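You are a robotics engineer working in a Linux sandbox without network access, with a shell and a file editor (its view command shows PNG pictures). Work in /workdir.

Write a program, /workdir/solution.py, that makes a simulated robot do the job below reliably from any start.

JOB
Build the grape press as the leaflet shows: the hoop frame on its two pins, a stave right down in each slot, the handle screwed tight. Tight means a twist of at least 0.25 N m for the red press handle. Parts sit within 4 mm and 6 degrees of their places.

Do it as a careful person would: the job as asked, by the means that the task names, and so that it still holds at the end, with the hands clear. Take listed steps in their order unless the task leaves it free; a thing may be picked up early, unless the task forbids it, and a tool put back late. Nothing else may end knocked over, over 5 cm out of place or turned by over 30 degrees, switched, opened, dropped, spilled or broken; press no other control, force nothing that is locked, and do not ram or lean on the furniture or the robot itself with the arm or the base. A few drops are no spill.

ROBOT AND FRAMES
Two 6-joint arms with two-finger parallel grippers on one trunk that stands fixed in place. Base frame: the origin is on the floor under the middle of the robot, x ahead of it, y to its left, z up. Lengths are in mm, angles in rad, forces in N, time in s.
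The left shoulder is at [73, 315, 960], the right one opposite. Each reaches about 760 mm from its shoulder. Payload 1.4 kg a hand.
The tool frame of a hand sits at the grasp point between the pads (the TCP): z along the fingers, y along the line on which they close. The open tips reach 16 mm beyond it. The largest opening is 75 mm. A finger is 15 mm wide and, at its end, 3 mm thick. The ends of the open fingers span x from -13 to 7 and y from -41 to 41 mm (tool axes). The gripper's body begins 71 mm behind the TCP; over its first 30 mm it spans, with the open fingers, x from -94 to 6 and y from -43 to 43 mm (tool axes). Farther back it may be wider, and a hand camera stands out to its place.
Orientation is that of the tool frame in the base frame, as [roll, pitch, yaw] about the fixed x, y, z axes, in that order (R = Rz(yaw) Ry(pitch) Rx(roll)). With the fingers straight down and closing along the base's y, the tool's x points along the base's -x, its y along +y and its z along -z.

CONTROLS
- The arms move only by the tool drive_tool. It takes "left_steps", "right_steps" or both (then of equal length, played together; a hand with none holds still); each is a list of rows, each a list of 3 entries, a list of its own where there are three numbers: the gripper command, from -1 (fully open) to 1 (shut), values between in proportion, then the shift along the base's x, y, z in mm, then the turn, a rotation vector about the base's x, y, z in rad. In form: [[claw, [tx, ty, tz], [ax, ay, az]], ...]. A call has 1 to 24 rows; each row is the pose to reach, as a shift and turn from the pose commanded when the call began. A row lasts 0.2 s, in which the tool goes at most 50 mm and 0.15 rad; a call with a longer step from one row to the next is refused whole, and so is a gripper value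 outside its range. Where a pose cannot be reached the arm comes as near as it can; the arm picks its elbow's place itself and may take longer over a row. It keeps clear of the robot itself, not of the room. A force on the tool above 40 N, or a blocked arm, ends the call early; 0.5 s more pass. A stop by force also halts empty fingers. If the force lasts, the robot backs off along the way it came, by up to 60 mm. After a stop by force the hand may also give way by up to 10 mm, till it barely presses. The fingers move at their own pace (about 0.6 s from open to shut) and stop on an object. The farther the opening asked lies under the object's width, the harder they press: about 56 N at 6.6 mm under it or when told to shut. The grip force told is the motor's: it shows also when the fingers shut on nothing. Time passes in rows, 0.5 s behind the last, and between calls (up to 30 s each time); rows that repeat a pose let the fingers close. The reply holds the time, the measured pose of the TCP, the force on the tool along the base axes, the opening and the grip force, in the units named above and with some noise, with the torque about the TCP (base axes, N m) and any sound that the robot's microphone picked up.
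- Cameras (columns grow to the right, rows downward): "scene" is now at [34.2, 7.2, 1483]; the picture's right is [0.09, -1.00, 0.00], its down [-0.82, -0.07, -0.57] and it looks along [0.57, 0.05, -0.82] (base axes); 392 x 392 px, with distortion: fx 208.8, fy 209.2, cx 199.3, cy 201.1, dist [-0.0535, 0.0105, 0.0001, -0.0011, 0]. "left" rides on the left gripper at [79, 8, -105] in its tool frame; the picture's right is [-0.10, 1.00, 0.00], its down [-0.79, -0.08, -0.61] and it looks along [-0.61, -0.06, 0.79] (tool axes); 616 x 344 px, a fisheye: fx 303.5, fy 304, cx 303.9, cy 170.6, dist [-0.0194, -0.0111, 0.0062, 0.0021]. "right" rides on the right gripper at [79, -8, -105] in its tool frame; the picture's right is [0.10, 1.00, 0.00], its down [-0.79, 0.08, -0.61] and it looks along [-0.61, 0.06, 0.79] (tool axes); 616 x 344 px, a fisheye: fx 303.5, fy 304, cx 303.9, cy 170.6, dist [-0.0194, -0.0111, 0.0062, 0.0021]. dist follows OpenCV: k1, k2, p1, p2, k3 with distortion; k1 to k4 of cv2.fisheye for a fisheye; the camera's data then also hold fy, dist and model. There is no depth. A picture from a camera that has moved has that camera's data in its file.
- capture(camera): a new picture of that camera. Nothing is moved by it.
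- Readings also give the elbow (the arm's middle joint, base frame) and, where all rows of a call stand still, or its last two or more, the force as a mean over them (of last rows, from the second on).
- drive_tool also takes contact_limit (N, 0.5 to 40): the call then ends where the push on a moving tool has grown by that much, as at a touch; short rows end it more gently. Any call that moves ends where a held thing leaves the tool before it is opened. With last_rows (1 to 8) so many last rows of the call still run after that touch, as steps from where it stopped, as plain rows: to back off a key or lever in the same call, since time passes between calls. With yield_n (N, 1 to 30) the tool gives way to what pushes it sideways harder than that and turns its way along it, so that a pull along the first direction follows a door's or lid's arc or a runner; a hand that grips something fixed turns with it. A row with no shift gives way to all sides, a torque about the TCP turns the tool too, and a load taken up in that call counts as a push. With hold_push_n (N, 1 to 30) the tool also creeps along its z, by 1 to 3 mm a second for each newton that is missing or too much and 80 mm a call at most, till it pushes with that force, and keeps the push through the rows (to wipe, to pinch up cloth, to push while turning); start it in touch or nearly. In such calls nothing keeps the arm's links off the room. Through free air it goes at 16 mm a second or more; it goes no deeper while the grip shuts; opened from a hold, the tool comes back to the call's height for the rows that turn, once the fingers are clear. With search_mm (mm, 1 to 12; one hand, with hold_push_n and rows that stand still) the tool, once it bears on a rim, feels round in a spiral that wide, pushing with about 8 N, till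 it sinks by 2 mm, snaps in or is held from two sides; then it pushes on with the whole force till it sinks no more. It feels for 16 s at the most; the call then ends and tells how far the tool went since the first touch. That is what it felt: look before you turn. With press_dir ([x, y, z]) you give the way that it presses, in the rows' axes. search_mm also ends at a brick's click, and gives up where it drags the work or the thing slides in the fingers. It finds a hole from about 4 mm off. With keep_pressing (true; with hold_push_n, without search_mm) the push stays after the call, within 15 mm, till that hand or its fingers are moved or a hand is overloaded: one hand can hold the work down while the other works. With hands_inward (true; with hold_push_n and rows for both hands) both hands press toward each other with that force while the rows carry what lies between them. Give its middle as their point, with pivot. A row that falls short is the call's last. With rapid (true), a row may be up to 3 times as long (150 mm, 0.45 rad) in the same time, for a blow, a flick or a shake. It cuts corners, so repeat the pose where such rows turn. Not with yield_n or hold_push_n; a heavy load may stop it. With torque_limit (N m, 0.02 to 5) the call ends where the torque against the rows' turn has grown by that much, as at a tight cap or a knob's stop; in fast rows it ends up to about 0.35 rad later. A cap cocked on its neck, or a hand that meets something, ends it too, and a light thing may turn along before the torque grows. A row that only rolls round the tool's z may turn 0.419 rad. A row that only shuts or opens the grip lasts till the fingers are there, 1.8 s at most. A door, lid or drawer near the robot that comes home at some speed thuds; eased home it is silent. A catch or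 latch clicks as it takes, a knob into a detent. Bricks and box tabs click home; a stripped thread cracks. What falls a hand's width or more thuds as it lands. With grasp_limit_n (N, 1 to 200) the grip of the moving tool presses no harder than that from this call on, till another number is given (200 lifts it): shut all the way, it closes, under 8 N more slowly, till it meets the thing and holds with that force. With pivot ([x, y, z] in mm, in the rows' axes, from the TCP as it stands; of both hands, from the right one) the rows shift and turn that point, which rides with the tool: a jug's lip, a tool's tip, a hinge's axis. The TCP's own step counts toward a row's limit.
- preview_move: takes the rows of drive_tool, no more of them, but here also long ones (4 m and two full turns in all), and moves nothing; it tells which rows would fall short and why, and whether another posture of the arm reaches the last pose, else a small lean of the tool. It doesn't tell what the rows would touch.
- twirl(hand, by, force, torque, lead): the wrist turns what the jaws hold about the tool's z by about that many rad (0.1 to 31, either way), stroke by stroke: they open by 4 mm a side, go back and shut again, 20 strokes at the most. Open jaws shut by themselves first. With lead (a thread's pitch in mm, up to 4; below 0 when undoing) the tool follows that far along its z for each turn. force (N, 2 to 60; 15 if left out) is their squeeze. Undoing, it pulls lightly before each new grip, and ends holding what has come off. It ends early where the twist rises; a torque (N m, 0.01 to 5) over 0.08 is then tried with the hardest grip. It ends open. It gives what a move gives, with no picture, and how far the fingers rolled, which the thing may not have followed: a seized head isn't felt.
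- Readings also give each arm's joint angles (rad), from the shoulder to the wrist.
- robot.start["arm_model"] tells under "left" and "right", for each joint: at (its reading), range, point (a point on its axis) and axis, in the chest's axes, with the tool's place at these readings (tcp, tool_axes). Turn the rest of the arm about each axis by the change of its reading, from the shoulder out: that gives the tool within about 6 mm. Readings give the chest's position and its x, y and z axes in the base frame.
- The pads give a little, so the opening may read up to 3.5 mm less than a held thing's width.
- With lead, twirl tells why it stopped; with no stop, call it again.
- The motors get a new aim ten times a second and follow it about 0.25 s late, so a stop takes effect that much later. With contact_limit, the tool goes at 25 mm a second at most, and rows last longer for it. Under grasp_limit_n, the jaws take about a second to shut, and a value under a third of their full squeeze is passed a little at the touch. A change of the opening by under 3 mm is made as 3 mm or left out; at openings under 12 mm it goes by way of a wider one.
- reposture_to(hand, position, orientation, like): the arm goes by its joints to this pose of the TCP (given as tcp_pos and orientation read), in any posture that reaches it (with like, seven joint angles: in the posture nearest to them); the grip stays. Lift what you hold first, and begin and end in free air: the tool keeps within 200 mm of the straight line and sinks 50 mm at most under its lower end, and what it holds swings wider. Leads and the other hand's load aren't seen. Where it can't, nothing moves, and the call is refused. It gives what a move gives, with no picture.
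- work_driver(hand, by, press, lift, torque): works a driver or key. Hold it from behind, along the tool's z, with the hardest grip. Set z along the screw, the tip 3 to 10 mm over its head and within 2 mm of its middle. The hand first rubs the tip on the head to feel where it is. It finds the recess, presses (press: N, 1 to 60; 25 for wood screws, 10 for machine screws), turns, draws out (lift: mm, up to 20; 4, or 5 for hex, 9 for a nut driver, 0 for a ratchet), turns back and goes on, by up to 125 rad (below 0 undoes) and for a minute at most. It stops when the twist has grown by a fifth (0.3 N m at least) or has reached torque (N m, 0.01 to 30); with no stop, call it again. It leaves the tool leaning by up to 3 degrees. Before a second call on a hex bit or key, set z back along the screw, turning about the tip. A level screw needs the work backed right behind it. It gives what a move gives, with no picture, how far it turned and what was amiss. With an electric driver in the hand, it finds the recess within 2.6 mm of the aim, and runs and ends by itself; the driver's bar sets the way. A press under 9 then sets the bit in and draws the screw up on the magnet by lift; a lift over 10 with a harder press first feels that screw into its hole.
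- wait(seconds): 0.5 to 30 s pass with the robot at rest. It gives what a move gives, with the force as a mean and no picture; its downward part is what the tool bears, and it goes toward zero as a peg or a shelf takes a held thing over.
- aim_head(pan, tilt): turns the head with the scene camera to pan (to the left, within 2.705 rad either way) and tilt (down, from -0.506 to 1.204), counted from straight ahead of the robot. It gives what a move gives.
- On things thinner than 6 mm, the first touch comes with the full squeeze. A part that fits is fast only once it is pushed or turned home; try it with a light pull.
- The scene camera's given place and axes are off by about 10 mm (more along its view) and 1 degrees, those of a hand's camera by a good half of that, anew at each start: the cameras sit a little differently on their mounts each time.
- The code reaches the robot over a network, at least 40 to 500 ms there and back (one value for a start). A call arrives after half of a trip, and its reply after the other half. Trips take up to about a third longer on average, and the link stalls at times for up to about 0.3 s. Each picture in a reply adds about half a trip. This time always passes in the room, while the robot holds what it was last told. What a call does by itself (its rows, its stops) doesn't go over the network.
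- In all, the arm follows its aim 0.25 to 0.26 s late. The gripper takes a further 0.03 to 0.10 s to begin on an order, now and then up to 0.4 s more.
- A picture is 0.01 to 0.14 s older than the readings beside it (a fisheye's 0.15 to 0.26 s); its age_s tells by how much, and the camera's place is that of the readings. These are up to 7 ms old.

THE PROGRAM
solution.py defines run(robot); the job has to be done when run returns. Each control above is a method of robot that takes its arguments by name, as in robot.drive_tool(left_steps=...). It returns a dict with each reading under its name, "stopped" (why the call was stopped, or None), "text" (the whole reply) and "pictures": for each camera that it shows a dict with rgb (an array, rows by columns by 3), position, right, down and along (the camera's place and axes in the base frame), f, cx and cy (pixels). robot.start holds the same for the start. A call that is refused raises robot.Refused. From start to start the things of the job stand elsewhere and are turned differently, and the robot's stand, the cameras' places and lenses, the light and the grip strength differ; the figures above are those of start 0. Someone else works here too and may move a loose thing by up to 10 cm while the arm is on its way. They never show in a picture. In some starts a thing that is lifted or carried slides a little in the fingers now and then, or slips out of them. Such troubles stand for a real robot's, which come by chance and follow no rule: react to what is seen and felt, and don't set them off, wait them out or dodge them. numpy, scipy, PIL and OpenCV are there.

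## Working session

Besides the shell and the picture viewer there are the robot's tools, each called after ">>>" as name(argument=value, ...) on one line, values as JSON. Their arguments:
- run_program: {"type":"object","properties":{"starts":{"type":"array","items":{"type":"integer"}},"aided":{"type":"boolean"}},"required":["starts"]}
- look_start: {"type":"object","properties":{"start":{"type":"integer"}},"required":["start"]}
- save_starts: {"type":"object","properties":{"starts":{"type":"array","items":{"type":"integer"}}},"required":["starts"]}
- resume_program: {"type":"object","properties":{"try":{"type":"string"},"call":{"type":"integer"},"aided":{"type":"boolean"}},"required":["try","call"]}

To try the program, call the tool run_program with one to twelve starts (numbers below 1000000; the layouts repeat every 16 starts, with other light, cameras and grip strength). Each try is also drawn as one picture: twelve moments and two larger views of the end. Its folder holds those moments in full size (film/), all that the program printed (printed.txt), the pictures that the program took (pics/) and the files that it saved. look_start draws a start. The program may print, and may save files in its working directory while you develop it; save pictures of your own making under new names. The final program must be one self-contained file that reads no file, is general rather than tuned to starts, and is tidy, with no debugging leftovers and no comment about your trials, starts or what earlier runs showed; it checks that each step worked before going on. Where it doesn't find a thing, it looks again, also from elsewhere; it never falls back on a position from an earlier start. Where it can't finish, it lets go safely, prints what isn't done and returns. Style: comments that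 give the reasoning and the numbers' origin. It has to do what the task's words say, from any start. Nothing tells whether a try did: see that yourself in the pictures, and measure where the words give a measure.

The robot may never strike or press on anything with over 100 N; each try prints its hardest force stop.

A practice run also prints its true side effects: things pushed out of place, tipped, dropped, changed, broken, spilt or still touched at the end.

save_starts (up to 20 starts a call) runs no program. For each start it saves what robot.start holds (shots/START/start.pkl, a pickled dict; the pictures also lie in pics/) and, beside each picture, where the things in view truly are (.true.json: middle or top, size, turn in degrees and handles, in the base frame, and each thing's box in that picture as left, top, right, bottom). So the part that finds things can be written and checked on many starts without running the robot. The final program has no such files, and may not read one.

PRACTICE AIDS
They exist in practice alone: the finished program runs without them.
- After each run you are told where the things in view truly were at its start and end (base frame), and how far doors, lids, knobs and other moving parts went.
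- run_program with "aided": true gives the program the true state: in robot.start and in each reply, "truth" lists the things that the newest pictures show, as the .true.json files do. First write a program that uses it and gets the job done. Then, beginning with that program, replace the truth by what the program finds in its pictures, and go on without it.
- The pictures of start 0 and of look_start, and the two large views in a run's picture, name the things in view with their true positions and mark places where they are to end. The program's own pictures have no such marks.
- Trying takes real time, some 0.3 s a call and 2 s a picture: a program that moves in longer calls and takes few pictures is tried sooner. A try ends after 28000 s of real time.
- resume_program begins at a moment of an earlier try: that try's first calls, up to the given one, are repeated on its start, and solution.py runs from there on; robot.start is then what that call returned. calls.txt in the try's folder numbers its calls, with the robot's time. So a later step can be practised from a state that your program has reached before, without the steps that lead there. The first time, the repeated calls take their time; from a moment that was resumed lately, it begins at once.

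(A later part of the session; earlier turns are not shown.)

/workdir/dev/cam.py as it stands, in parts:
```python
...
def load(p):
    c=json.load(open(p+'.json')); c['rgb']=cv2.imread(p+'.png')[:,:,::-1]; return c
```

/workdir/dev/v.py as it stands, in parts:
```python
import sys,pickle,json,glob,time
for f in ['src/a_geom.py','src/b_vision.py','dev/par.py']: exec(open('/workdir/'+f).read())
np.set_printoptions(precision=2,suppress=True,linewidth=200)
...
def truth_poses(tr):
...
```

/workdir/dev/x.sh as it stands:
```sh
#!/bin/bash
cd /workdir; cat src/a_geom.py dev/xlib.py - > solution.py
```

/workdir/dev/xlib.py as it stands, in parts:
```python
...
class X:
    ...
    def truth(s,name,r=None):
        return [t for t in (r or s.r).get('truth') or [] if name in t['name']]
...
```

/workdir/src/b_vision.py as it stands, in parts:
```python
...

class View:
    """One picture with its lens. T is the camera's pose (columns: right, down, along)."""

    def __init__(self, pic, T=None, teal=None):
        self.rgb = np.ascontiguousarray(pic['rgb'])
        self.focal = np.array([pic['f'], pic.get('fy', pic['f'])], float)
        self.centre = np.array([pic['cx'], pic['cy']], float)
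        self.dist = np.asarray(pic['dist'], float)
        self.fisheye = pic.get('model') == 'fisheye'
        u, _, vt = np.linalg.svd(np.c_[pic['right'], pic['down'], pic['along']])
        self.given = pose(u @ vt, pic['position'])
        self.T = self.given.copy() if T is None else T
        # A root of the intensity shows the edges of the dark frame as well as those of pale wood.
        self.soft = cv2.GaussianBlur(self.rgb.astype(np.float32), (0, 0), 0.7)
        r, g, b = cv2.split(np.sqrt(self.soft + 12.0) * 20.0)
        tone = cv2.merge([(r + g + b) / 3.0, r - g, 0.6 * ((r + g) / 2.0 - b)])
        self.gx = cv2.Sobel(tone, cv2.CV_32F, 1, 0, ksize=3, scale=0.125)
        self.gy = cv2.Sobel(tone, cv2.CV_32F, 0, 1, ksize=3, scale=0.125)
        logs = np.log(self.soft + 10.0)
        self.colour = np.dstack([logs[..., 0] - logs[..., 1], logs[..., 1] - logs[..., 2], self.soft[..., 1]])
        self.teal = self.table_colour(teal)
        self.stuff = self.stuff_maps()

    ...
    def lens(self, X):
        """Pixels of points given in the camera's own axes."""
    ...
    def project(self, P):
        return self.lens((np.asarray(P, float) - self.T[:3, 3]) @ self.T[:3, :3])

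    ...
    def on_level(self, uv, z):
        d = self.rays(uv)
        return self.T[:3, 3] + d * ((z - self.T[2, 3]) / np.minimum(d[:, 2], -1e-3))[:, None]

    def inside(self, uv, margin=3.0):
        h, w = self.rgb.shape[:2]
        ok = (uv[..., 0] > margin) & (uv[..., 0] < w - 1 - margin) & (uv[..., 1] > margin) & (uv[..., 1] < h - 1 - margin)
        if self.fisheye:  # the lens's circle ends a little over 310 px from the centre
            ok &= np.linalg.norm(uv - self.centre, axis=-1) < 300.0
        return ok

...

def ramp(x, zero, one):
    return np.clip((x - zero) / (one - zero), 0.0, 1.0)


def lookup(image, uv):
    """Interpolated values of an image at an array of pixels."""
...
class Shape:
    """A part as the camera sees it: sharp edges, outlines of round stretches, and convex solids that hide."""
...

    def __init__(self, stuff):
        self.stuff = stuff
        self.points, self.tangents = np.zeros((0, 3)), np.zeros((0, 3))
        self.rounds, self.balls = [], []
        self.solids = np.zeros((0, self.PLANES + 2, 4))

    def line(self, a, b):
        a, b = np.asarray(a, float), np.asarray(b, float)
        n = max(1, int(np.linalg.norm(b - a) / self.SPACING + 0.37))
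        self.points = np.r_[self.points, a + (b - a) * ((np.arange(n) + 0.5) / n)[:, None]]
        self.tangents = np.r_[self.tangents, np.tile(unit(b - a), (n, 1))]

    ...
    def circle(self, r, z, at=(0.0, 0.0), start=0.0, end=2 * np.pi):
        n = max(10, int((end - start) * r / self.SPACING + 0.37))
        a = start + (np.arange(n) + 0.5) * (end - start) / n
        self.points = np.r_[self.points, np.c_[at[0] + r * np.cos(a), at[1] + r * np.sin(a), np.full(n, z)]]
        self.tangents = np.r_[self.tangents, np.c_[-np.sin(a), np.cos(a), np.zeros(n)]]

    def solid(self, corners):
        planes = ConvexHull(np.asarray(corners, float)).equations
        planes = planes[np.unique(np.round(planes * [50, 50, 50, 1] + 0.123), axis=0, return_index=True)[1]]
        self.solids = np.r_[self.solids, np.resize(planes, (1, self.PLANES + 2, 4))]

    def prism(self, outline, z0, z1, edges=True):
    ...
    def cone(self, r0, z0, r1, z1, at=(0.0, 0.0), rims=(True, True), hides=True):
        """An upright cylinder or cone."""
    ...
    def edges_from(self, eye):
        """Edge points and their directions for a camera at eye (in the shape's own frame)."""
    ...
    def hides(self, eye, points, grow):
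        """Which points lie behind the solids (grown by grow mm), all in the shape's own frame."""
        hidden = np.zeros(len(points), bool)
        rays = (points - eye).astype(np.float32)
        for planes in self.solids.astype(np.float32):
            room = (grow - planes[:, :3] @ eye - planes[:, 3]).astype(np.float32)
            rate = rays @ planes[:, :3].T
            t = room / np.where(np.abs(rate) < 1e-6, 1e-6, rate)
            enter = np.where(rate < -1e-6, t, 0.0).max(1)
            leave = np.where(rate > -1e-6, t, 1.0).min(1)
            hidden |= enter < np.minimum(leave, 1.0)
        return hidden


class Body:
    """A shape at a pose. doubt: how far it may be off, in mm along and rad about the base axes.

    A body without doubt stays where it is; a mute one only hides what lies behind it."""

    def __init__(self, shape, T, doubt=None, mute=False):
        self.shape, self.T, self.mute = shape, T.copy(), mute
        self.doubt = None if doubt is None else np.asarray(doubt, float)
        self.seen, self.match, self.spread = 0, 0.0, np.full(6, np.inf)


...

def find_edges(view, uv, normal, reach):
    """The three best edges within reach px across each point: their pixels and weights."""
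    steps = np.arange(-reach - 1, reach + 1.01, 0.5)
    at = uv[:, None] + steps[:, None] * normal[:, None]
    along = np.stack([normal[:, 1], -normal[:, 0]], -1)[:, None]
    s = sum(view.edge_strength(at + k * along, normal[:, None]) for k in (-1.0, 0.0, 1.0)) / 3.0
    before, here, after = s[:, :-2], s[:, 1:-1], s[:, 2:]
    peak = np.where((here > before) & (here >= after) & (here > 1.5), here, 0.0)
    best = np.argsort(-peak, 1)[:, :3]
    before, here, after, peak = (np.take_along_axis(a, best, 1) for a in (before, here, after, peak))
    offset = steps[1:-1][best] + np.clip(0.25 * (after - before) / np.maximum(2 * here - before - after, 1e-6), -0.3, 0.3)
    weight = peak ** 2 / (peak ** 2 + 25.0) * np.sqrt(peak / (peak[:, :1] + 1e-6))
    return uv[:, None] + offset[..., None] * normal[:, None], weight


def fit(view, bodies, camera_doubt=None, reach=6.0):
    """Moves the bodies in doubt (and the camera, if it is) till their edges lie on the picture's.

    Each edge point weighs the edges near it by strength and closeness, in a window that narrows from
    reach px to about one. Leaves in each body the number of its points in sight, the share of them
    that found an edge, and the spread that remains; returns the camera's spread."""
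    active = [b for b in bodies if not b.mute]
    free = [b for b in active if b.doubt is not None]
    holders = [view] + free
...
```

View /workdir/dev/m.png

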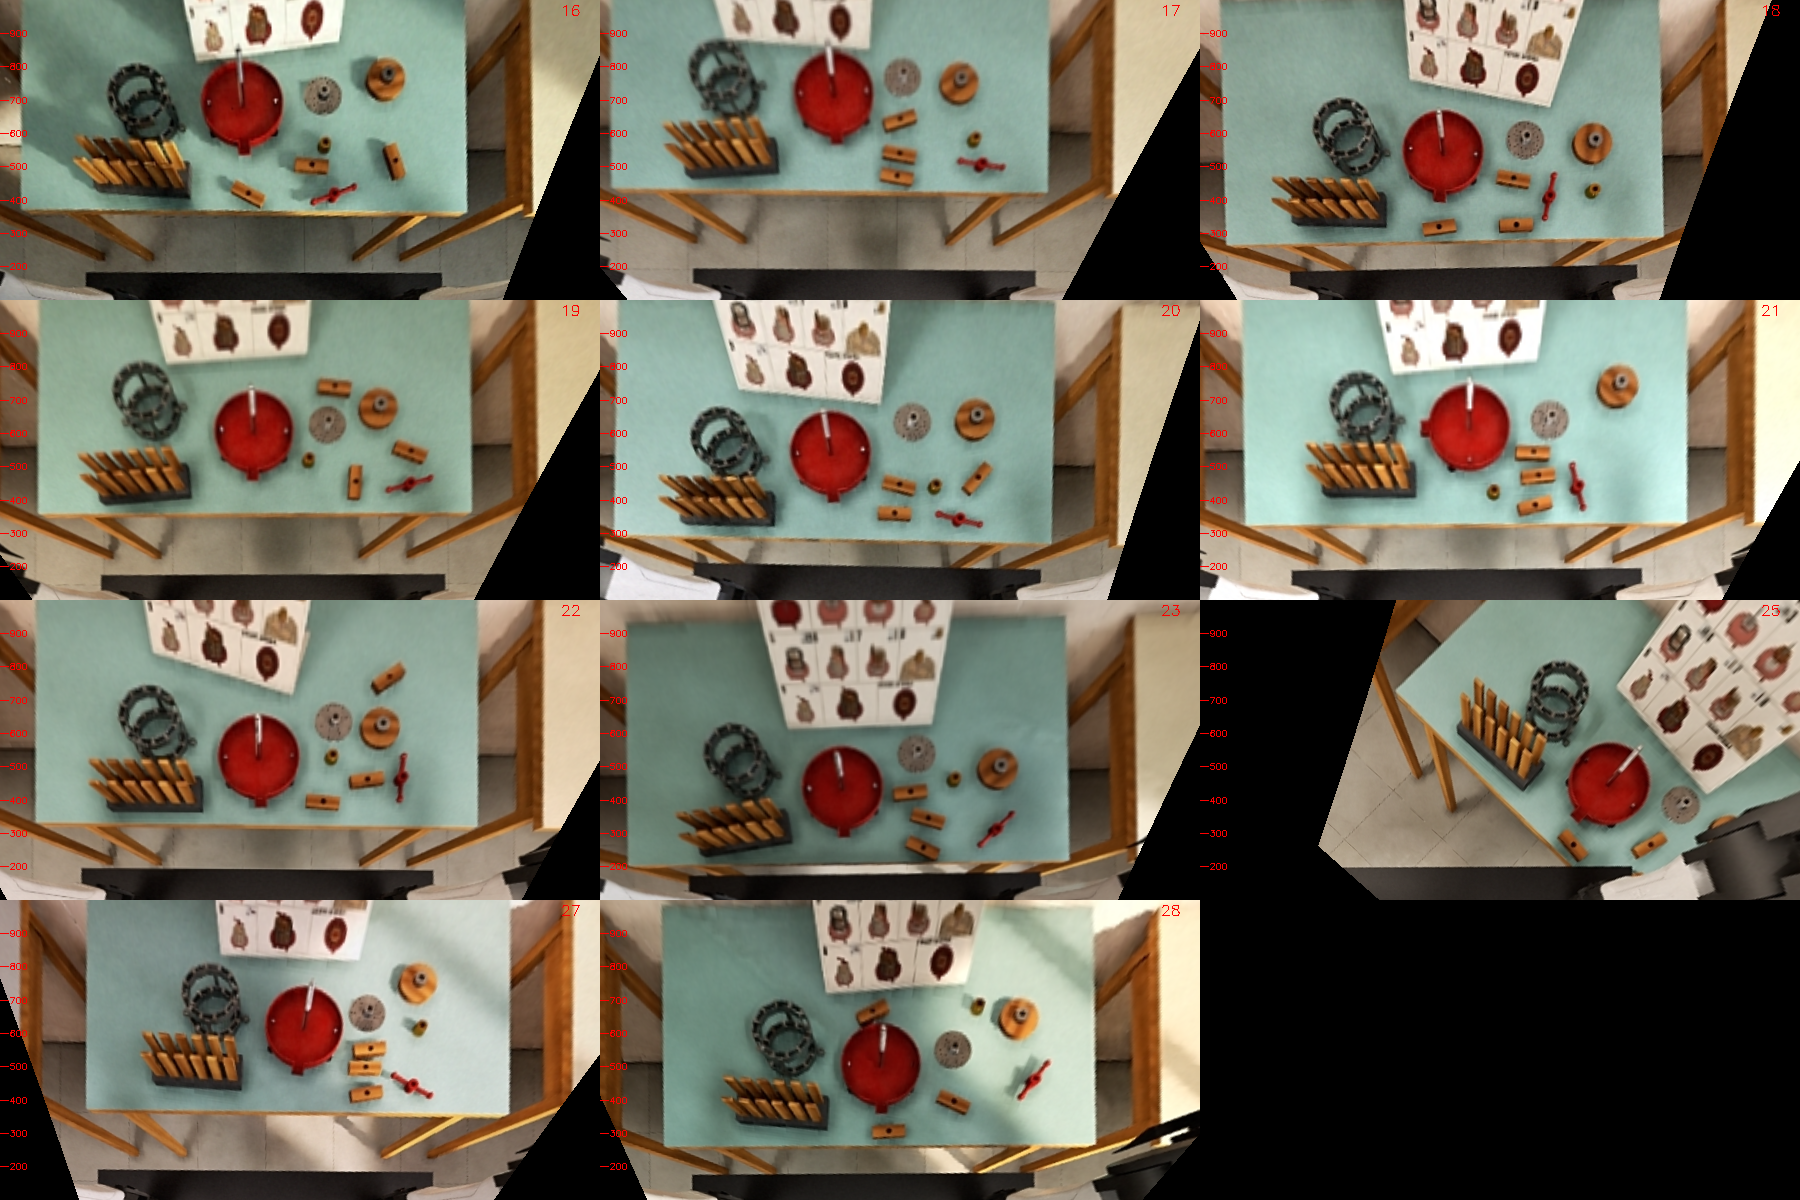

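```bash
cd /workdir; mkdir -p old; cp src/*.py old/; sed -i "s#'src/a_geom.py','src/b_vision.py'#'old/a_geom.py','old/b_vision.py'#" dev/v.py; sed -i 's#src/a_geom.py#old/a_geom.py#' dev/x.sh
cat > src/a_geom.py <<'E'
"""Builds the grape press in the leaflet's order: strainer, round board, three blocks crosswise, hoop frame,
twelve staves, collar, handle.

The arms are soft and their readings are degrees off, so the cameras lead. Every picture is matched against
the known shapes of the parts, and one Kalman filter keeps both the parts' places and each arm's errors.
The same softness gives forces: a joint that is commanded beyond where it can go pushes in proportion.

Lengths are in mm, angles in rad, forces in N. The world frame is the robot's base frame. A part's own frame
has its origin in the middle of its underside, z up. Sizes were measured in close pictures of the parts.
"""
import itertools

import cv2
import numpy as np
from scipy.linalg import block_diag
from scipy.spatial import ConvexHull
from scipy.spatial.transform import Rotation

# ----------------------------------------------------------------------------------------------
# Poses (4 x 4 matrices) and the arms' kinematics
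# ----------------------------------------------------------------------------------------------

TABLE_Z = 740.0
UP = np.array([0.0, 0.0, 1.0])
DOWN = np.diag([-1.0, 1.0, -1.0])  # the tool's axes with the fingers straight down, closing along y


def unit(v):
    v = np.asarray(v, float)
    return v / np.linalg.norm(v, axis=-1, keepdims=True)


def wrap(a, period=2 * np.pi):
    return (a + period / 2) % period - period / 2


def ramp(x, zero, one):
    return np.clip((x - zero) / (one - zero), 0.0, 1.0)


def rot_x(a):
    c, s = np.cos(a), np.sin(a)
    return np.array([[1, 0, 0], [0, c, -s], [0, s, c]])


def rot_y(a):
    c, s = np.cos(a), np.sin(a)
    return np.array([[c, 0, s], [0, 1, 0], [-s, 0, c]])


def rot_z(a):
    c, s = np.cos(a), np.sin(a)
    return np.array([[c, -s, 0], [s, c, 0], [0, 0, 1]])


def expm(v):
    return cv2.Rodrigues(np.array(v, float))[0]


def logm(R):
    return Rotation.from_matrix(R).as_rotvec()


def pose(R, p):
    T = np.eye(4)
    T[:3, :3], T[:3, 3] = R, p
    return T


def upright(x, y, z, yaw=0.0):
    return pose(rot_z(yaw), [x, y, z])


def inv(T):
    return pose(T[:3, :3].T, -T[:3, :3].T @ T[:3, 3])


def apply(T, P):
    return np.asarray(P, float) @ T[:3, :3].T + T[:3, 3]


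def shifted(T, by):
    return pose(T[:3, :3], T[:3, 3] + by)


def moved(T, step):
    """T shifted by step[:3] and turned about its own origin by step[3:] (world axes)."""
    return pose(expm(step[3:]) @ T[:3, :3], T[:3, 3] + step[:3])


def step_between(A, B):
    """The step that moves A to B."""
    return np.r_[B[:3, 3] - A[:3, 3], logm(B[:3, :3] @ A[:3, :3].T)]


def bearing(v):
    return np.arctan2(v[1], v[0])


def toward(angle):
    return np.array([np.cos(angle), np.sin(angle), 0.0])


def tool_axes(heading, tilt):
    """Fingers that lean from straight down by tilt, tips toward the heading, and close level across it.

    The camera is then behind and under them."""
    return rot_z(heading) @ rot_y(-tilt) @ DOWN


# The links, from robot.start["arm_model"]. The joints are: azimuth, shoulder, elbow, wrist pitch, wrist yaw, roll.
ARM_AXIS = {'left': np.array([60.0, 300.0, 0.0]), 'right': np.array([60.0, -300.0, 0.0])}
SHOULDER = np.array([20.0, 0.0, 960.0])  # from the foot of the arm's upright axis
UPPER_ARM, FOREARM, FOREARM_BEND = 264.0, np.hypot(245.0, 60.0), np.arctan2(60.0, 245.0)
WRIST_LINK = 74.0
WRIST = np.array([-44.0, 0.0, -166.3])  # where the last two axes meet, in the tool frame
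LOWEST = np.array([-2.5, -1.5, FOREARM_BEND + 0.22, -1.53, -1.53, -2.05])  # the elbow keeps a little bend
HIGHEST = np.array([2.5, 2.0, 3.0, 1.53, 1.53, 2.05])


def links(side, q):
    """The elbow's and the wrist pitch joint's places, and the tool's pose."""
    azimuth, shoulder, elbow, pitch, yaw, roll = q
    turn, lean = rot_z(azimuth), shoulder + elbow + pitch - np.pi
    first = SHOULDER + rot_y(shoulder)[:, 2] * UPPER_ARM
    second = first + rot_y(shoulder + elbow - FOREARM_BEND)[:, 2] * FOREARM
    third = second - rot_y(lean)[:, 2] * WRIST_LINK
    first, second, third = ARM_AXIS[side] + np.array([first, second, third]) @ turn.T
    R = turn @ rot_y(lean) @ rot_x(yaw) @ rot_z(roll) @ DOWN
    return first, second, pose(R, third - R @ WRIST)


def forward(side, q):
    return links(side, q)[2]


def joints_for(side, T):
    """The joint angles for a tool pose. Beyond reach, the elbow comes out straight."""
    wrist = apply(T, WRIST) - ARM_AXIS[side]
    azimuth = bearing(wrist)
    M = rot_z(-azimuth) @ T[:3, :3] @ DOWN
    lean, yaw, roll = np.arctan2(M[0, 2], M[2, 2]), -np.arcsin(np.clip(M[1, 2], -1, 1)), np.arctan2(M[1, 0], M[1, 1])
    out = np.hypot(wrist[0], wrist[1]) + WRIST_LINK * np.sin(lean) - SHOULDER[0]
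    up = wrist[2] + WRIST_LINK * np.cos(lean) - SHOULDER[2]
    bend = np.arccos(np.clip((out ** 2 + up ** 2 - UPPER_ARM ** 2 - FOREARM ** 2) / (2 * UPPER_ARM * FOREARM), -1, 1))
    shoulder = np.arctan2(out, up) - np.arctan2(FOREARM * np.sin(bend), UPPER_ARM + FOREARM * np.cos(bend))
    elbow = bend + FOREARM_BEND
    return np.array([azimuth, shoulder, elbow, lean + np.pi - shoulder - elbow, yaw, roll])


def leeway(q):
    """How far the nearest joint is from its limit."""
    return min(np.min(q - LOWEST), np.min(HIGHEST - q))


def slopes(function, x):
    """The steps of a pose per unit of each entry of x, as columns."""
    T = function(x)
    return np.array([step_between(T, function(x + 1e-4 * e)) for e in np.eye(len(x))]).T / 1e-4
E
python3 - <<'E'
s=open('/workdir/old/b_vision.py').read()
head,rest=s.split("class Body:")
head=head.replace('''class View:
    """One picture with its lens. T is the camera's pose (columns: right, down, along)."""

    def __init__(self, pic, T=None, teal=None):
''','''class Placed:
    """Something with a pose T. It may ride on a parent, and a fit that is under way shifts it by step."""

    def place(self, T, parent=None):
        self.parent, self.step = parent, np.zeros(6)
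        self.local = T.copy() if parent is None else inv(parent.T) @ T

    @property
    def T(self):
        T = self.local if self.parent is None else self.parent.T @ self.local
        return moved(T, self.step) if self.step.any() else T

    @property
    def at(self):
        return self.T[:3, 3]

    @property
    def yaw(self):
        return bearing(self.T[:3, 0])

    def rides_on(self, other):
        return self is other or (self.parent is not None and self.parent.rides_on(other))


class View(Placed):
    """One picture with its lens. T is the camera's pose (columns: right, down, along)."""

    def __init__(self, pic, teal=None):
''').replace("        self.T = self.given.copy() if T is None else T\n","        self.place(self.given)\n")
head=head.replace('''def ramp(x, zero, one):
    return np.clip((x - zero) / (one - zero), 0.0, 1.0)


''','')
head=head.replace('''        return self.lens((np.asarray(P, float) - self.T[:3, 3]) @ self.T[:3, :3])''','''        return self.lens(apply(inv(self.T), P))''')
head=head.replace('''        return self.T[:3, 3] + d * ((z - self.T[2, 3]) / np.minimum(d[:, 2], -1e-3))[:, None]''','''        return self.at + d * ((z - self.at[2]) / np.minimum(d[:, 2], -1e-3))[:, None]''')
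head=head.replace('''        self.solids = np.zeros((0, self.PLANES + 2, 4))
''','''        self.solids, self.corners = np.zeros((0, self.PLANES + 2, 4)), []
''')
head=head.replace('''    def solid(self, corners):
        planes = ConvexHull(np.asarray(corners, float)).equations
''','''    def solid(self, corners):
        self.corners.append(np.asarray(corners, float))
        self.box = np.array([extreme(np.concatenate(self.corners), 0) for extreme in (np.min, np.max)])
        planes = ConvexHull(self.corners[-1]).equations
''')
head=head.replace('''            hidden |= enter < np.minimum(leave, 1.0)
        return hidden
''','''            hidden |= enter < np.minimum(leave, 1.0)
        return hidden

    def distance(self, points):
        """How far points lie outside the solids; beside an edge it tells a little less than the truth."""
        return np.min(np.max(self.solids[:, :, :3] @ points.T + self.solids[:, :, 3:], 1), 0)
''')
rest='''class Body(Placed):
    """A shape at a pose. A fit leaves in it how many of its edge points were in sight, and the share that matched."""

    def __init__(self, kind, shape, T, parent=None):
        self.kind, self.shape, self.seen, self.match = kind, shape, 0, 0.0
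        self.place(T, parent)

    def outline(self, view):
        """The pixels of the body's solids, each as a convex polygon."""
        to_camera = inv(view.T) @ self.T
        solids = [apply(to_camera, corners) for corners in self.shape.corners]
        return [cv2.convexHull(np.round(view.lens(X)).astype(np.int32)) for X in solids if X[:, 2].min() > 5.0]


def doubt(across, up, tilt_deg, turn_deg):
    """The covariance of a step."""
    return np.diag(np.maximum(np.r_[across, across, up, np.radians([tilt_deg, tilt_deg, turn_deg])], 1e-5) ** 2)


def visible_edges(view, body, screens):
    """The edge points of a body that the camera has in sight, and their directions (body's frame)."""
    T, camera = body.T, view.at
    eye = apply(inv(T), camera)
    points, tangents = body.shape.edges_from(eye)
    keep = view.inside(view.project(apply(T, points))) & (np.abs(np.sum(unit(points - eye) * tangents, 1)) < 0.97)
    points, tangents = points[keep], tangents[keep]
    for screen in [body] + [other for other in screens if other is not body]:
        if len(points):
            to_screen = inv(screen.T)
            start, ends = apply(to_screen, camera), apply(to_screen @ T, points)
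            low, high = screen.shape.box
            if np.all(np.minimum(start, ends.min(0)) < high) and np.all(np.maximum(start, ends.max(0)) > low):
                keep = ~screen.shape.hides(start, ends, 1.0 if screen.kind == 'hand' and screen is not body else -0.4)
                points, tangents = points[keep], tangents[keep]
    return points, tangents


def image_normals(view, T, points, tangents):
    uv = view.project(apply(T, points))
    d = unit(view.project(apply(T, points + 0.5 * tangents)) - uv + 1e-12)
    return uv, np.stack([-d[..., 1], d[..., 0]], -1)


def outlines(view, bodies, screens):
    """The bodies' visible outlines: for each point its material, place, and the way out in the picture."""
    found = []
    for body in bodies:
        points, tangents = visible_edges(view, body, screens)
        if len(points):
            T = body.T
            uv, normal = image_normals(view, T, points, tangents)
            eye = apply(inv(T), view.at)
            rays = view.rays(np.r_[uv - 2.5 * normal, uv + 2.5 * normal]) @ T[:3, :3]
            hit = body.shape.hides(eye, eye + 3000.0 * rays, 0.3).astype(float)
            side, P = hit[:len(uv)] - hit[len(uv):], apply(T, points)
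            found += [(body.shape.stuff, P[k], normal[k] * side[k]) for k in np.flatnonzero(side)]
    return found


def search(view, bodies, screens, holder, covariance, tries=1200):
    """Coarse step before fit: shifts the holder within its doubt so that each outline has its material inside
    and not outside. Returns that contrast, up to 1."""
    rng = np.random.default_rng(0)
    found = outlines(view, [body for body in bodies if body.rides_on(holder) != view.rides_on(holder)], screens)
    if len(found) < 8:
        return 0.0
    stuffs, P, normal = (np.array(column) for column in zip(*found[::len(found) // 160 + 1]))
    sign, pivot, root = -1.0 if view.rides_on(holder) else 1.0, holder.at, np.linalg.cholesky(covariance)
    best, width = np.zeros((1, 6)), 1.0
    for gap in (5.0, 3.5, 2.5, 2.0):
        draws = best[rng.integers(len(best), size=tries)] + rng.normal(size=(tries, 6)) * width
        draws[:len(best)] = best
        steps = draws @ root.T
        turns = Rotation.from_rotvec(sign * steps[:, 3:]).as_matrix()
        uv = view.project((P - pivot) @ turns.transpose(0, 2, 1) + pivot + sign * steps[:, None, :3])
        contrast = np.zeros(tries)
        for stuff in sorted(set(stuffs)):
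            own = stuffs == stuff
            blurred = cv2.GaussianBlur(view.stuff[stuff], (0, 0), 0.6 * gap)
            at, out = uv[:, own], gap * normal[own]
            contrast += np.sum(lookup(blurred, at - out) - lookup(blurred, at + out), 1) / len(P)
        order = np.argsort(0.004 * np.sum(draws ** 2, 1) - contrast)
        best, width = draws[order[:12]], width * 0.35
    holder.step = holder.step + steps[order[0]]
    return float(contrast[order[0]])


'''+rest[rest.index('def find_edges'):rest.index('def fit(')]+'''def fit(view, bodies, screens, holders, covariance, reach=6.0):
    """Sets the holders' steps so that the bodies' edges lie on the picture's; returns the covariance that remains.

    Each edge point weighs the edges near it by strength and closeness, in a window that narrows from
    reach px to about one."""
    prior = A = np.linalg.inv(covariance)
    for window in ([reach] if reach > 3 else []) + [3.0, 2.0]:
        tracks = []
        for body in bodies:
            points, tangents = visible_edges(view, body, screens)
            body.seen, body.match = len(points), 0.0
            if len(points):
                uv, normal = image_normals(view, body.T, points, tangents)
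                signs = [int(body.rides_on(holder)) - int(view.rides_on(holder)) for holder in holders]
                tracks.append((body, points, normal, signs) + find_edges(view, uv, normal, window))
        for sigma in np.geomspace(0.55 * window, max(0.6, 0.22 * window), 5):
            A, g = prior.copy(), -prior @ np.concatenate([holder.step for holder in holders])
            for body, points, normal, signs, found, weight in tracks:
                P = apply(body.T, points)
                uv = view.project(P + 0.1 * np.eye(4, 3, -1)[:, None])
                slope = np.sum((uv[1:] - uv[0]) * normal, -1).T / 0.1
                gaps = np.sum((found - uv[0][:, None]) * normal[:, None], -1)
                w = weight * np.exp(-0.5 * (gaps / sigma) ** 2)
                gap = np.sum(w * gaps, 1) / (w.sum(1) + 1e-9)
                # Neighbouring points err alike: each counts as good to 1.2 px only, and less where there are many.
                trust = w.sum(1) / (w.sum(1) + 0.15) / 1.2 ** 2 / (1.0 + len(P) / 200.0)
                J = np.zeros((len(P), len(prior)))
                for k in np.flatnonzero(signs):
                    J[:, 6 * k:6 * k + 6] = signs[k] * np.c_[slope, np.cross(P - holders[k].at, slope)]
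                A += J.T @ (J * trust[:, None])
                g += J.T @ (trust * gap)
                body.match = float(np.mean(np.max(weight * (np.abs(gaps) < 1.0), 1) > 0.25))
            for holder, step in zip(holders, np.linalg.solve(A, g).reshape(-1, 6)):
                holder.step = holder.step + step
    return np.linalg.inv(A)


def find(view, shape, screens, middle, radius, cell=3.0):
    """The best place for a shape that stands on the table within radius of the middle: (score up to 1, pose).

    Seen on two of its levels, the picture shows its material over its footprint and the table around that."""
    size = np.abs(shape.box[:, :2]).max() * 1.2 + 15.0
    k, n = int(size / cell), int((radius + size) / cell)
    X, Y = np.meshgrid(middle[0] + cell * np.arange(-n, n + 1), middle[1] + cell * np.arange(-n, n + 1))
    covered = np.zeros(view.rgb.shape[:2], np.uint8)
    for screen in screens:
        for polygon in screen.outline(view):
            cv2.fillConvexPoly(covered, polygon, 1)
    free = 1.0 - cv2.dilate(covered, np.ones((3, 3))).astype(np.float32)
    layers = np.dstack([free, view.stuff[shape.stuff], 1.0 - view.stuff['table']])
    pixels = [view.project(np.dstack([X, Y, np.full(X.shape, TABLE_Z + z)])) for z in shape.levels]
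    levels = np.min([lookup(layers, uv) * view.inside(uv)[..., None] for uv in pixels], 0)
    sight, own, strange = (np.ascontiguousarray(levels[..., 0] * layer) for layer in (1.0, levels[..., 1], levels[..., 2]))
    wrong = own if shape.crowded else (own + strange) / 2
    patch = np.stack(np.meshgrid(*[cell * np.arange(-k, k + 1)] * 2, [shape.levels[0]]), -1).reshape(-1, 3)
    near = np.hypot(X - middle[0], Y - middle[1]) <= radius
    best = (0.0, None)
    for yaw in shape.turns:
        outside = shape.distance(patch @ rot_z(yaw)).reshape(2 * k + 1, 2 * k + 1)
        inner, ring = (mask.astype(np.float32) / mask.sum() for mask in (outside < 0.0, (outside > 3.0) & (outside < 11.0)))
        seen, good, ring_seen, bad = (cv2.filter2D(layer, -1, mask) for layer, mask in
                                      ((sight, inner), (own, inner), (sight, ring), (wrong, ring)))
        score = (good / (0.8 * seen + 0.2) - bad / (0.8 * ring_seen + 0.2)) * (near & (seen > 0.4))
        i = np.unravel_index(np.argmax(score), score.shape)
        if score[i] > best[0]:
            best = (float(score[i]), upright(X[i], Y[i], TABLE_Z, yaw))
    return best
'''
head=head.replace('''    def __init__(self, stuff):
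        self.stuff = stuff
''','''    def __init__(self, stuff, levels=None, turns=(0.0,), crowded=False):
        """For find: two heights at which the footprint shows, the yaws to try, and whether it stands among others."""
        self.stuff, self.levels, self.turns, self.crowded = stuff, levels, turns, crowded
''')
open('/workdir/src/b_vision.py','w').write(head+rest)
E
cat > src/c_parts.py <<'E'


# ----------------------------------------------------------------------------------------------
# The parts and the hand
# ----------------------------------------------------------------------------------------------

PAN_RADIUS, PAN_FLOOR, PAN_RIM = 112.0, 35.0, 47.0  # the base's frame has x along the pins and the spout at -y
SPINDLE_TOP, PIN_AT, PIN_TOP = 180.0, 91.6, 53.0
FRAME_INNER, FRAME_OUTER, FRAME_TOP, SLOT_AT = 60.0, 76.0, 84.0, 68.0  # a twelve-sided ring, a slot in each side
STAVE_WIDTH, STAVE_THICKNESS, STAVE_LENGTH = 26.0, 10.0, 115.0
HANDLE_ARM, HANDLE_ARM_Z = 56.0, 15.4
POCKETS = [upright(42.0 * (i - 2.5), 52.0 * (j - 0.5), 5.0) for j in range(2) for i in range(6)]  # in the rack's frame
OPEN = 75.0


def rectangle(half_x, half_y, x=0.0, y=0.0):
    return np.array([[x - half_x, y - half_y], [x + half_x, y - half_y], [x + half_x, y + half_y], [x - half_x, y + half_y]])


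def turned(outline, angle):
    return np.asarray(outline, float) @ rot_z(angle)[:2, :2].T


def yaws(step_deg, span_deg):
    return np.radians(np.arange(0.0, span_deg, step_deg))


def base_shape():
    shape = Shape('red', (32.0, 45.0), yaws(10, 360))
    low, spout = 27.0, 16.5
    start, end = -np.pi / 2 + 0.17, 1.5 * np.pi - 0.17  # the wall is open at the spout
    for z in (low, PAN_RIM):
        shape.circle(PAN_RADIUS, z, start=start, end=end)
    shape.cone(PAN_RADIUS, low, PAN_RADIUS, PAN_RIM, rims=(False, False), hides=False)
    shape.cone(PAN_RADIUS, low, PAN_RADIUS, PAN_FLOOR, rims=(False, False))
    angles = np.linspace(start, end, 21)
    for a, b in zip(angles, angles[1:]):
        wall = [r * toward(t)[:2] for r in (PAN_RADIUS - 4.0, PAN_RADIUS) for t in (a, b)]
        shape.prism(wall, low, PAN_RIM, edges=False)
    shape.prism(rectangle(spout, 14.0, y=-122.0), 30.0, PAN_FLOOR, edges=False)
    shape.line([-spout, -136.0, 30.0], [spout, -136.0, 30.0])
    for side in (-1, 1):
        shape.prism(rectangle(1.5, 12.0, side * (spout - 1.5), -124.0), 30.0, PAN_RIM, edges=False)
        corners = [[side * spout, y, z] for y, z in ((-112, 30), (-136, 30), (-136, PAN_RIM), (-112, PAN_RIM))]
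        for a, b in zip(corners, corners[1:]):
            shape.line(a, b)
        pin = (side * PIN_AT, 0.0)
        shape.cone(4.0, PAN_FLOOR, 4.0, PIN_TOP - 6.0, pin, rims=(False, True))
        shape.cone(4.0, PIN_TOP - 6.0, 0.5, PIN_TOP, pin, rims=(False, False))
    shape.cone(6.8, PAN_FLOOR, 6.8, SPINDLE_TOP - 7.0, rims=(True, False))
    shape.cone(6.8, SPINDLE_TOP - 7.0, 5.0, SPINDLE_TOP, rims=(False, True))
    return shape


def frame_shape():
    shape = Shape('iron', (12.0, 76.0))
    half = np.tan(np.pi / 12)
    for k, angle in enumerate(yaws(30, 360)):
        side = turned([[r, r * half * s] for r, s in ((FRAME_INNER, -1), (FRAME_OUTER, -1), (FRAME_OUTER, 1), (FRAME_INNER, 1))], angle)
        slot = turned([[62.2, -13.7], [62.2, 13.7]], angle)
        for low, high in ((0.0, 17.5), (66.0, FRAME_TOP)):
            shape.prism(side, low, high, edges=False)
            for z in (low, high):
                shape.line([*side[1], z], [*side[2], z])
                shape.line([*side[3], z], [*side[0], z])
            shape.line([*slot[0], high], [*slot[1], high])
        if k % 3 == 0:
            post = turned(rectangle(1.7, 6.0, FRAME_OUTER + 1.7), angle)
            shape.prism(post, 0.0, 81.0, edges=False)
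            for corner in post[1:3]:
                shape.line([*corner, 17.5], [*corner, 66.0])
    for side in (-1, 1):
        shape.cone(11.1, 0.0, 11.1, 5.0, (side * PIN_AT, 0.0))
        shape.circle(4.3, 5.0, (side * PIN_AT, 0.0))
    return shape


def disc_shape(stuff, thickness, hub, height, hole):
    shape = Shape(stuff, (1.0, thickness - 1.0))
    shape.cone(56.0, 0.0, 56.0, thickness, rims=(thickness > 5.0, True))
    shape.cone(hub, thickness, hub, height)
    shape.circle(hole, height)
    return shape


def block_shape():
    shape = Shape('wood', (2.0, 16.0), yaws(10, 180))
    shape.prism(rectangle(48.0, 17.0), 0.0, 18.0)
    shape.circle(7.7, 18.0)
    return shape


def collar_shape():
    shape = Shape('brass', (15.0, 3.0))
    shape.cone(20.0, 0.0, 15.6, 22.0)
    shape.circle(7.7, 22.0)
    return shape


def handle_shape():
    shape = Shape('red', (HANDLE_ARM_Z, HANDLE_ARM_Z + 3.0), yaws(6, 180))
    hub, rod, ball = 15.5, 5.3, 7.9
    shape.cone(hub, 0.0, hub, 25.0)
    shape.circle(7.1, 25.0)
    for side in (-1, 1):
        root, neck, end = (np.array([side * r, 0.0, HANDLE_ARM_Z]) for r in (hub, HANDLE_ARM - ball, HANDLE_ARM))
        shape.rounds.append((root, neck, rod, rod))
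        shape.solid([p + rod * rot_x(a)[:, 1] for p in (root, end) for a in yaws(60, 360)])
        shape.balls.append((end, ball))
        shape.solid(end + 0.65 * ball * np.array(list(itertools.product((-1, 1), repeat=3))))
    return shape


def box_shape(stuff, length, width, height):
    shape = Shape(stuff)
    shape.prism(rectangle(length / 2, width / 2), 0.0, height)
    return shape


def full_rack_shape():
    """The dark rack is best found by the staves that stand in it."""
    shape = Shape('wood', (60.0, 114.0), yaws(3, 180), crowded=True)
    for pocket in POCKETS:
        shape.prism(rectangle(STAVE_WIDTH / 2, STAVE_THICKNESS / 2, *pocket[:2, 3]), 5.0, 5.0 + STAVE_LENGTH, edges=False)
    return shape


SHAPES = {'base': base_shape(), 'frame': frame_shape(), 'block': block_shape(), 'collar': collar_shape(),
          'strainer': disc_shape('steel', 3.4, 15.8, 22.0, 7.3), 'board': disc_shape('wood', 15.4, 20.0, 30.0, 7.7),
          'handle': handle_shape(), 'stave': box_shape('wood', STAVE_WIDTH, STAVE_THICKNESS, STAVE_LENGTH),
          'rack': box_shape('iron', 262.0, 90.6, 30.0), 'full rack': full_rack_shape()}

# A finger in the tool frame: at each z, its thickness and the x of its back edge. Its front is at x = 7.
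FINGER = np.array([[16.0, 2.3, -6.8], [-10.8, 7.1, -25.1], [-50.0, 22.3, -51.8], [-62.0, 22.3, -60.0]])
PINCH = np.array([-1.5, 0.0, 8.0])  # the spot of the pads that takes things: near the tips, for the parts are low


def hand_shape(width):
    shape = Shape('black')
    for side in (-1, 1):
        inner = side * width / 2
        sections = [[[x, inner + side * t, z] for x in (7.0, back) for t in (0.0, thickness)] for z, thickness, back in FINGER]
        for a, b in zip(sections, sections[1:]):
            shape.solid(a + b)
            shape.line(a[1], b[1])
        tip = sections[0]
        shape.line(tip[0], tip[1])
        shape.line(tip[0], tip[2])
        shape.line(tip[2], [-41.6, inner, -35.0])
    shape.prism(rectangle(52.0, 62.0, -43.0), -100.0, -60.0, edges=False)
    return shape


def hand_spheres(width):
    """Rows of x, y, z and radius that wrap the hand, for keeping it clear of things."""
    rows = []
    for z in np.r_[16.0, np.arange(11.0, -70.0, -7.0)]:
        thickness, back = (np.interp(-z, -FINGER[:, 0], FINGER[:, k]) for k in (1, 2))
        rows += [[x, side * (width / 2 + t), z, 0.0] for x in np.linspace(7.0, back, int((7.0 - back) / 8.0) + 2)
                 for side in (-1, 1) for t in (0.0, thickness)]
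    # The gripper's body as the task gives it, and somewhat wider farther back; the camera (a 30 mm cube) on its arm.
    for z, half in ((-79.0, 38.0), (-93.0, 42.0), (-110.0, 44.0), (-130.0, 40.0)):
        rows += [[x, y, z, 8.0] for x in np.linspace(-86.0, -2.0, 9) for y in np.linspace(-half, half, 9)
                 if z > -80.0 or x in (-86.0, -2.0) or abs(y) == half]
    rows += [[86.0, y, -115.0, 23.0] for y in (-8.0, 8.0)] + [[x, 0.0, -135.0, 18.0] for x in (15.0, 35.0, 55.0)]
    return np.array(rows + [[*WRIST, 45.0]])
E
cat > dev/w.py <<'E'
import sys,pickle,json,glob,time,os
for f in sorted(glob.glob('/workdir/src/*.py')): exec(compile(open(f).read(),f,'exec'))
np.set_printoptions(precision=2,suppress=True,linewidth=200)
def rT(r,h): return pose(Rotation.from_euler('xyz',r[h+'_orientation']).as_matrix(),r[h+'_tcp_pos'])
def draw(view,bodies,screens=None,s=2,flip=True,g=0.75):
    im=cv2.resize(view.rgb[:,:,::-1],None,fx=s,fy=s,interpolation=cv2.INTER_CUBIC); im=(255*(im/255.)**g).astype(np.uint8)
    for b in bodies:
        P,_=visible_edges(view,b,screens or bodies)
        for u in view.project(apply(b.T,P)): cv2.circle(im,(int(((u[0]+.5)*s-.5)*16),int(((u[1]+.5)*s-.5)*16)),12,(0,255,0) if b.match>0.45 else (255,0,255),-1,cv2.LINE_AA,4)
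    if flip and view.fisheye: im=np.ascontiguousarray(im[::-1,::-1])
    return im
def grid(ims,cols,fn='/workdir/dev/m.png'):
    ims=list(ims); h=max(i.shape[0] for i in ims); w=max(i.shape[1] for i in ims)
    ims=[cv2.copyMakeBorder(i,0,h-i.shape[0],0,w-i.shape[1],0) for i in ims]
    while len(ims)%cols: ims.append(ims[0]*0)
    cv2.imwrite(fn,np.vstack([np.hstack(ims[i:i+cols]) for i in range(0,len(ims),cols)]))
exec('KEY='+open('/workdir/dev/v.py').read().split('KEY=')[1])
E
cat > dev/u1.py <<'E'
exec(open('dev/w.py').read())
ims=[]
for f in sorted(glob.glob('runs/01[12]_start*/log.pkl')):
    L=pickle.load(open(f,'rb')); v=View(L[0]['pic']); tr=truth_poses(L[0]['truth']); bodies=[]; out=[]; t0=time.time()
    mid=v.on_level([v.centre],740)[0]; mid=unit(mid*[1,1,0])*520
    for kind in ['base','full rack','frame','board','strainer','block','block','block','block','collar','collar','handle','handle']:
        sc,T=find(v,SHAPES[kind],bodies,mid,750 if kind=='base' else 620,4.)
        if kind=='base': mid=T[:3,3]
        k=kind.split()[-1]; d=min([np.linalg.norm(T[:2,3]-t[:2,3]) for kk,t in tr if kk==k]+[999])
        out.append('%s %.2f/%d'%(k[:4],sc,d))
        if sc<.35: continue
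        b=Body(k,SHAPES[k],T); bodies.append(b)
        if k=='rack': bodies+=[Body('stave',SHAPES['stave'],T@p,b) for p in POCKETS]
    print(f[14:16],' '.join(out),'%.1fs'%(time.time()-t0))
    ims.append(draw(v,bodies)[200:560,100:700])
grid(ims,3)
E
python3 dev/u1.py
```

```text
16 base 0.48/18 rack 0.30/234 fram 0.46/29 boar 0.52/2 stra 0.82/7 bloc 0.69/4 bloc 0.68/9 bloc 0.66/3 bloc 0.41/478 coll 0.55/6 coll 0.25/744 hand 0.53/999 hand 0.36/999 7.7s
17 base 0.56/5 rack 0.37/1 fram 0.60/26 boar 0.54/10 stra 0.80/11 bloc 0.70/10 bloc 0.66/10 bloc 0.64/10 bloc 0.38/239 coll 0.55/7 coll 0.33/212 hand 0.34/999 hand 0.34/999 7.5s
18 base 0.59/15 rack 0.40/14 fram 0.57/24 boar 0.59/25 stra 0.87/23 bloc 0.80/17 bloc 0.77/20 bloc 0.77/15 bloc 0.40/397 coll 0.72/19 coll 0.25/797 hand 0.65/999 hand 0.33/999 7.5s
19 base 0.63/17 rack 0.39/28 fram 0.65/18 boar 0.55/13 stra 0.89/14 bloc 0.78/16 bloc 0.67/13 bloc 0.60/12 bloc 0.37/216 coll 0.57/12 coll 0.29/337 hand 0.52/999 hand 0.00/999 7.7s
20 base 0.59/11 rack 0.33/12 fram 0.48/28 boar 0.55/11 stra 0.85/17 bloc 0.76/11 bloc 0.75/13 bloc 0.69/14 bloc 0.37/213 coll 0.61/8 coll 0.26/705 hand 0.46/999 hand 0.00/999 7.7s
21 base 0.51/5 rack 0.31/6 fram 0.45/28 boar 0.43/25 stra 0.77/20 bloc 0.70/12 bloc 0.66/15 bloc 0.61/18 bloc 0.38/234 coll 0.62/11 coll 0.25/443 hand 0.42/999 hand 0.35/999 7.5s
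22 base 0.55/20 rack 0.31/15 fram 0.53/36 boar 0.53/19 stra 0.81/18 bloc 0.70/18 bloc 0.69/15 bloc 0.61/17 bloc 0.39/662 coll 0.58/21 coll 0.28/701 hand 0.51/999 hand 0.00/999 7.4s
23 base 0.54/14 rack 0.35/17 fram 0.55/18 boar 0.48/3 stra 0.86/10 bloc 0.69/7 bloc 0.64/8 bloc 0.62/7 bloc 0.41/606 coll 0.55/8 coll 0.25/902 hand 0.55/999 hand 0.05/999 7.6s
25 base 0.66/16 rack 0.35/20 fram 0.56/17 boar 0.32/243 stra 0.91/14 bloc 0.81/15 bloc 0.80/12 bloc 0.38/202 bloc 0.36/611 coll 0.25/858 coll 0.25/858 hand 0.60/999 hand 0.00/999 7.6s
27 base 0.66/12 rack 0.38/17 fram 0.51/7 boar 0.47/288 stra 0.43/10 bloc 0.63/10 bloc 0.37/603 bloc 0.42/677 bloc 0.36/285 coll 0.42/21 coll 0.29/365 hand 0.40/999 hand 0.00/999 7.6s
28 base 0.60/14 rack 0.43/11 fram 0.57/10 boar 0.37/442 stra 0.40/21 bloc 0.72/7 bloc 0.61/9 bloc 0.40/457 bloc 0.34/598 coll 0.25/805 coll 0.25/805 hand 0.34/999 hand 0.34/999 7.4s
```

```bash
cd /workdir; cat > dev/u2.py <<'E'
exec(open('dev/w.py').read())
ims=[]
for s in (17,21,27,28):
    L=pickle.load(open(glob.glob(f'runs/01[12]_start{s}/log.pkl')[0],'rb')); v=View(L[0]['pic']); print(s,v.teal)
    c=v.project([520,0,740]).astype(int); sl=np.s_[c[1]-65:c[1]+45,c[0]-100:c[0]+130]
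    S=v.stuff
    for im in (v.rgb[...,::-1],255*np.dstack([S['steel'],S['wood'],S['red']]),255*np.dstack([S['table'],S['brass'],S['iron']])):
        ims.append(cv2.resize(im[sl].astype(np.uint8),None,fx=2.7,fy=2.7,interpolation=cv2.INTER_NEAREST))
    for k,T in truth_poses(L[0]['truth']):
        if k in('board','block','collar','strainer'):
            p=apply(T,{'board':[35,0,15],'block':[25,0,18],'collar':[0,0,11],'strainer':[35,0,3]}[k])
grid(ims,3)
E
python3 dev/u2.py
```

```text
17 [ -0.18   0.07 165.15]
21 [ -0.19   0.05 209.82]
27 [ -0.14   0.05 141.6 ]
28 [ -0.22   0.09 134.41]
```

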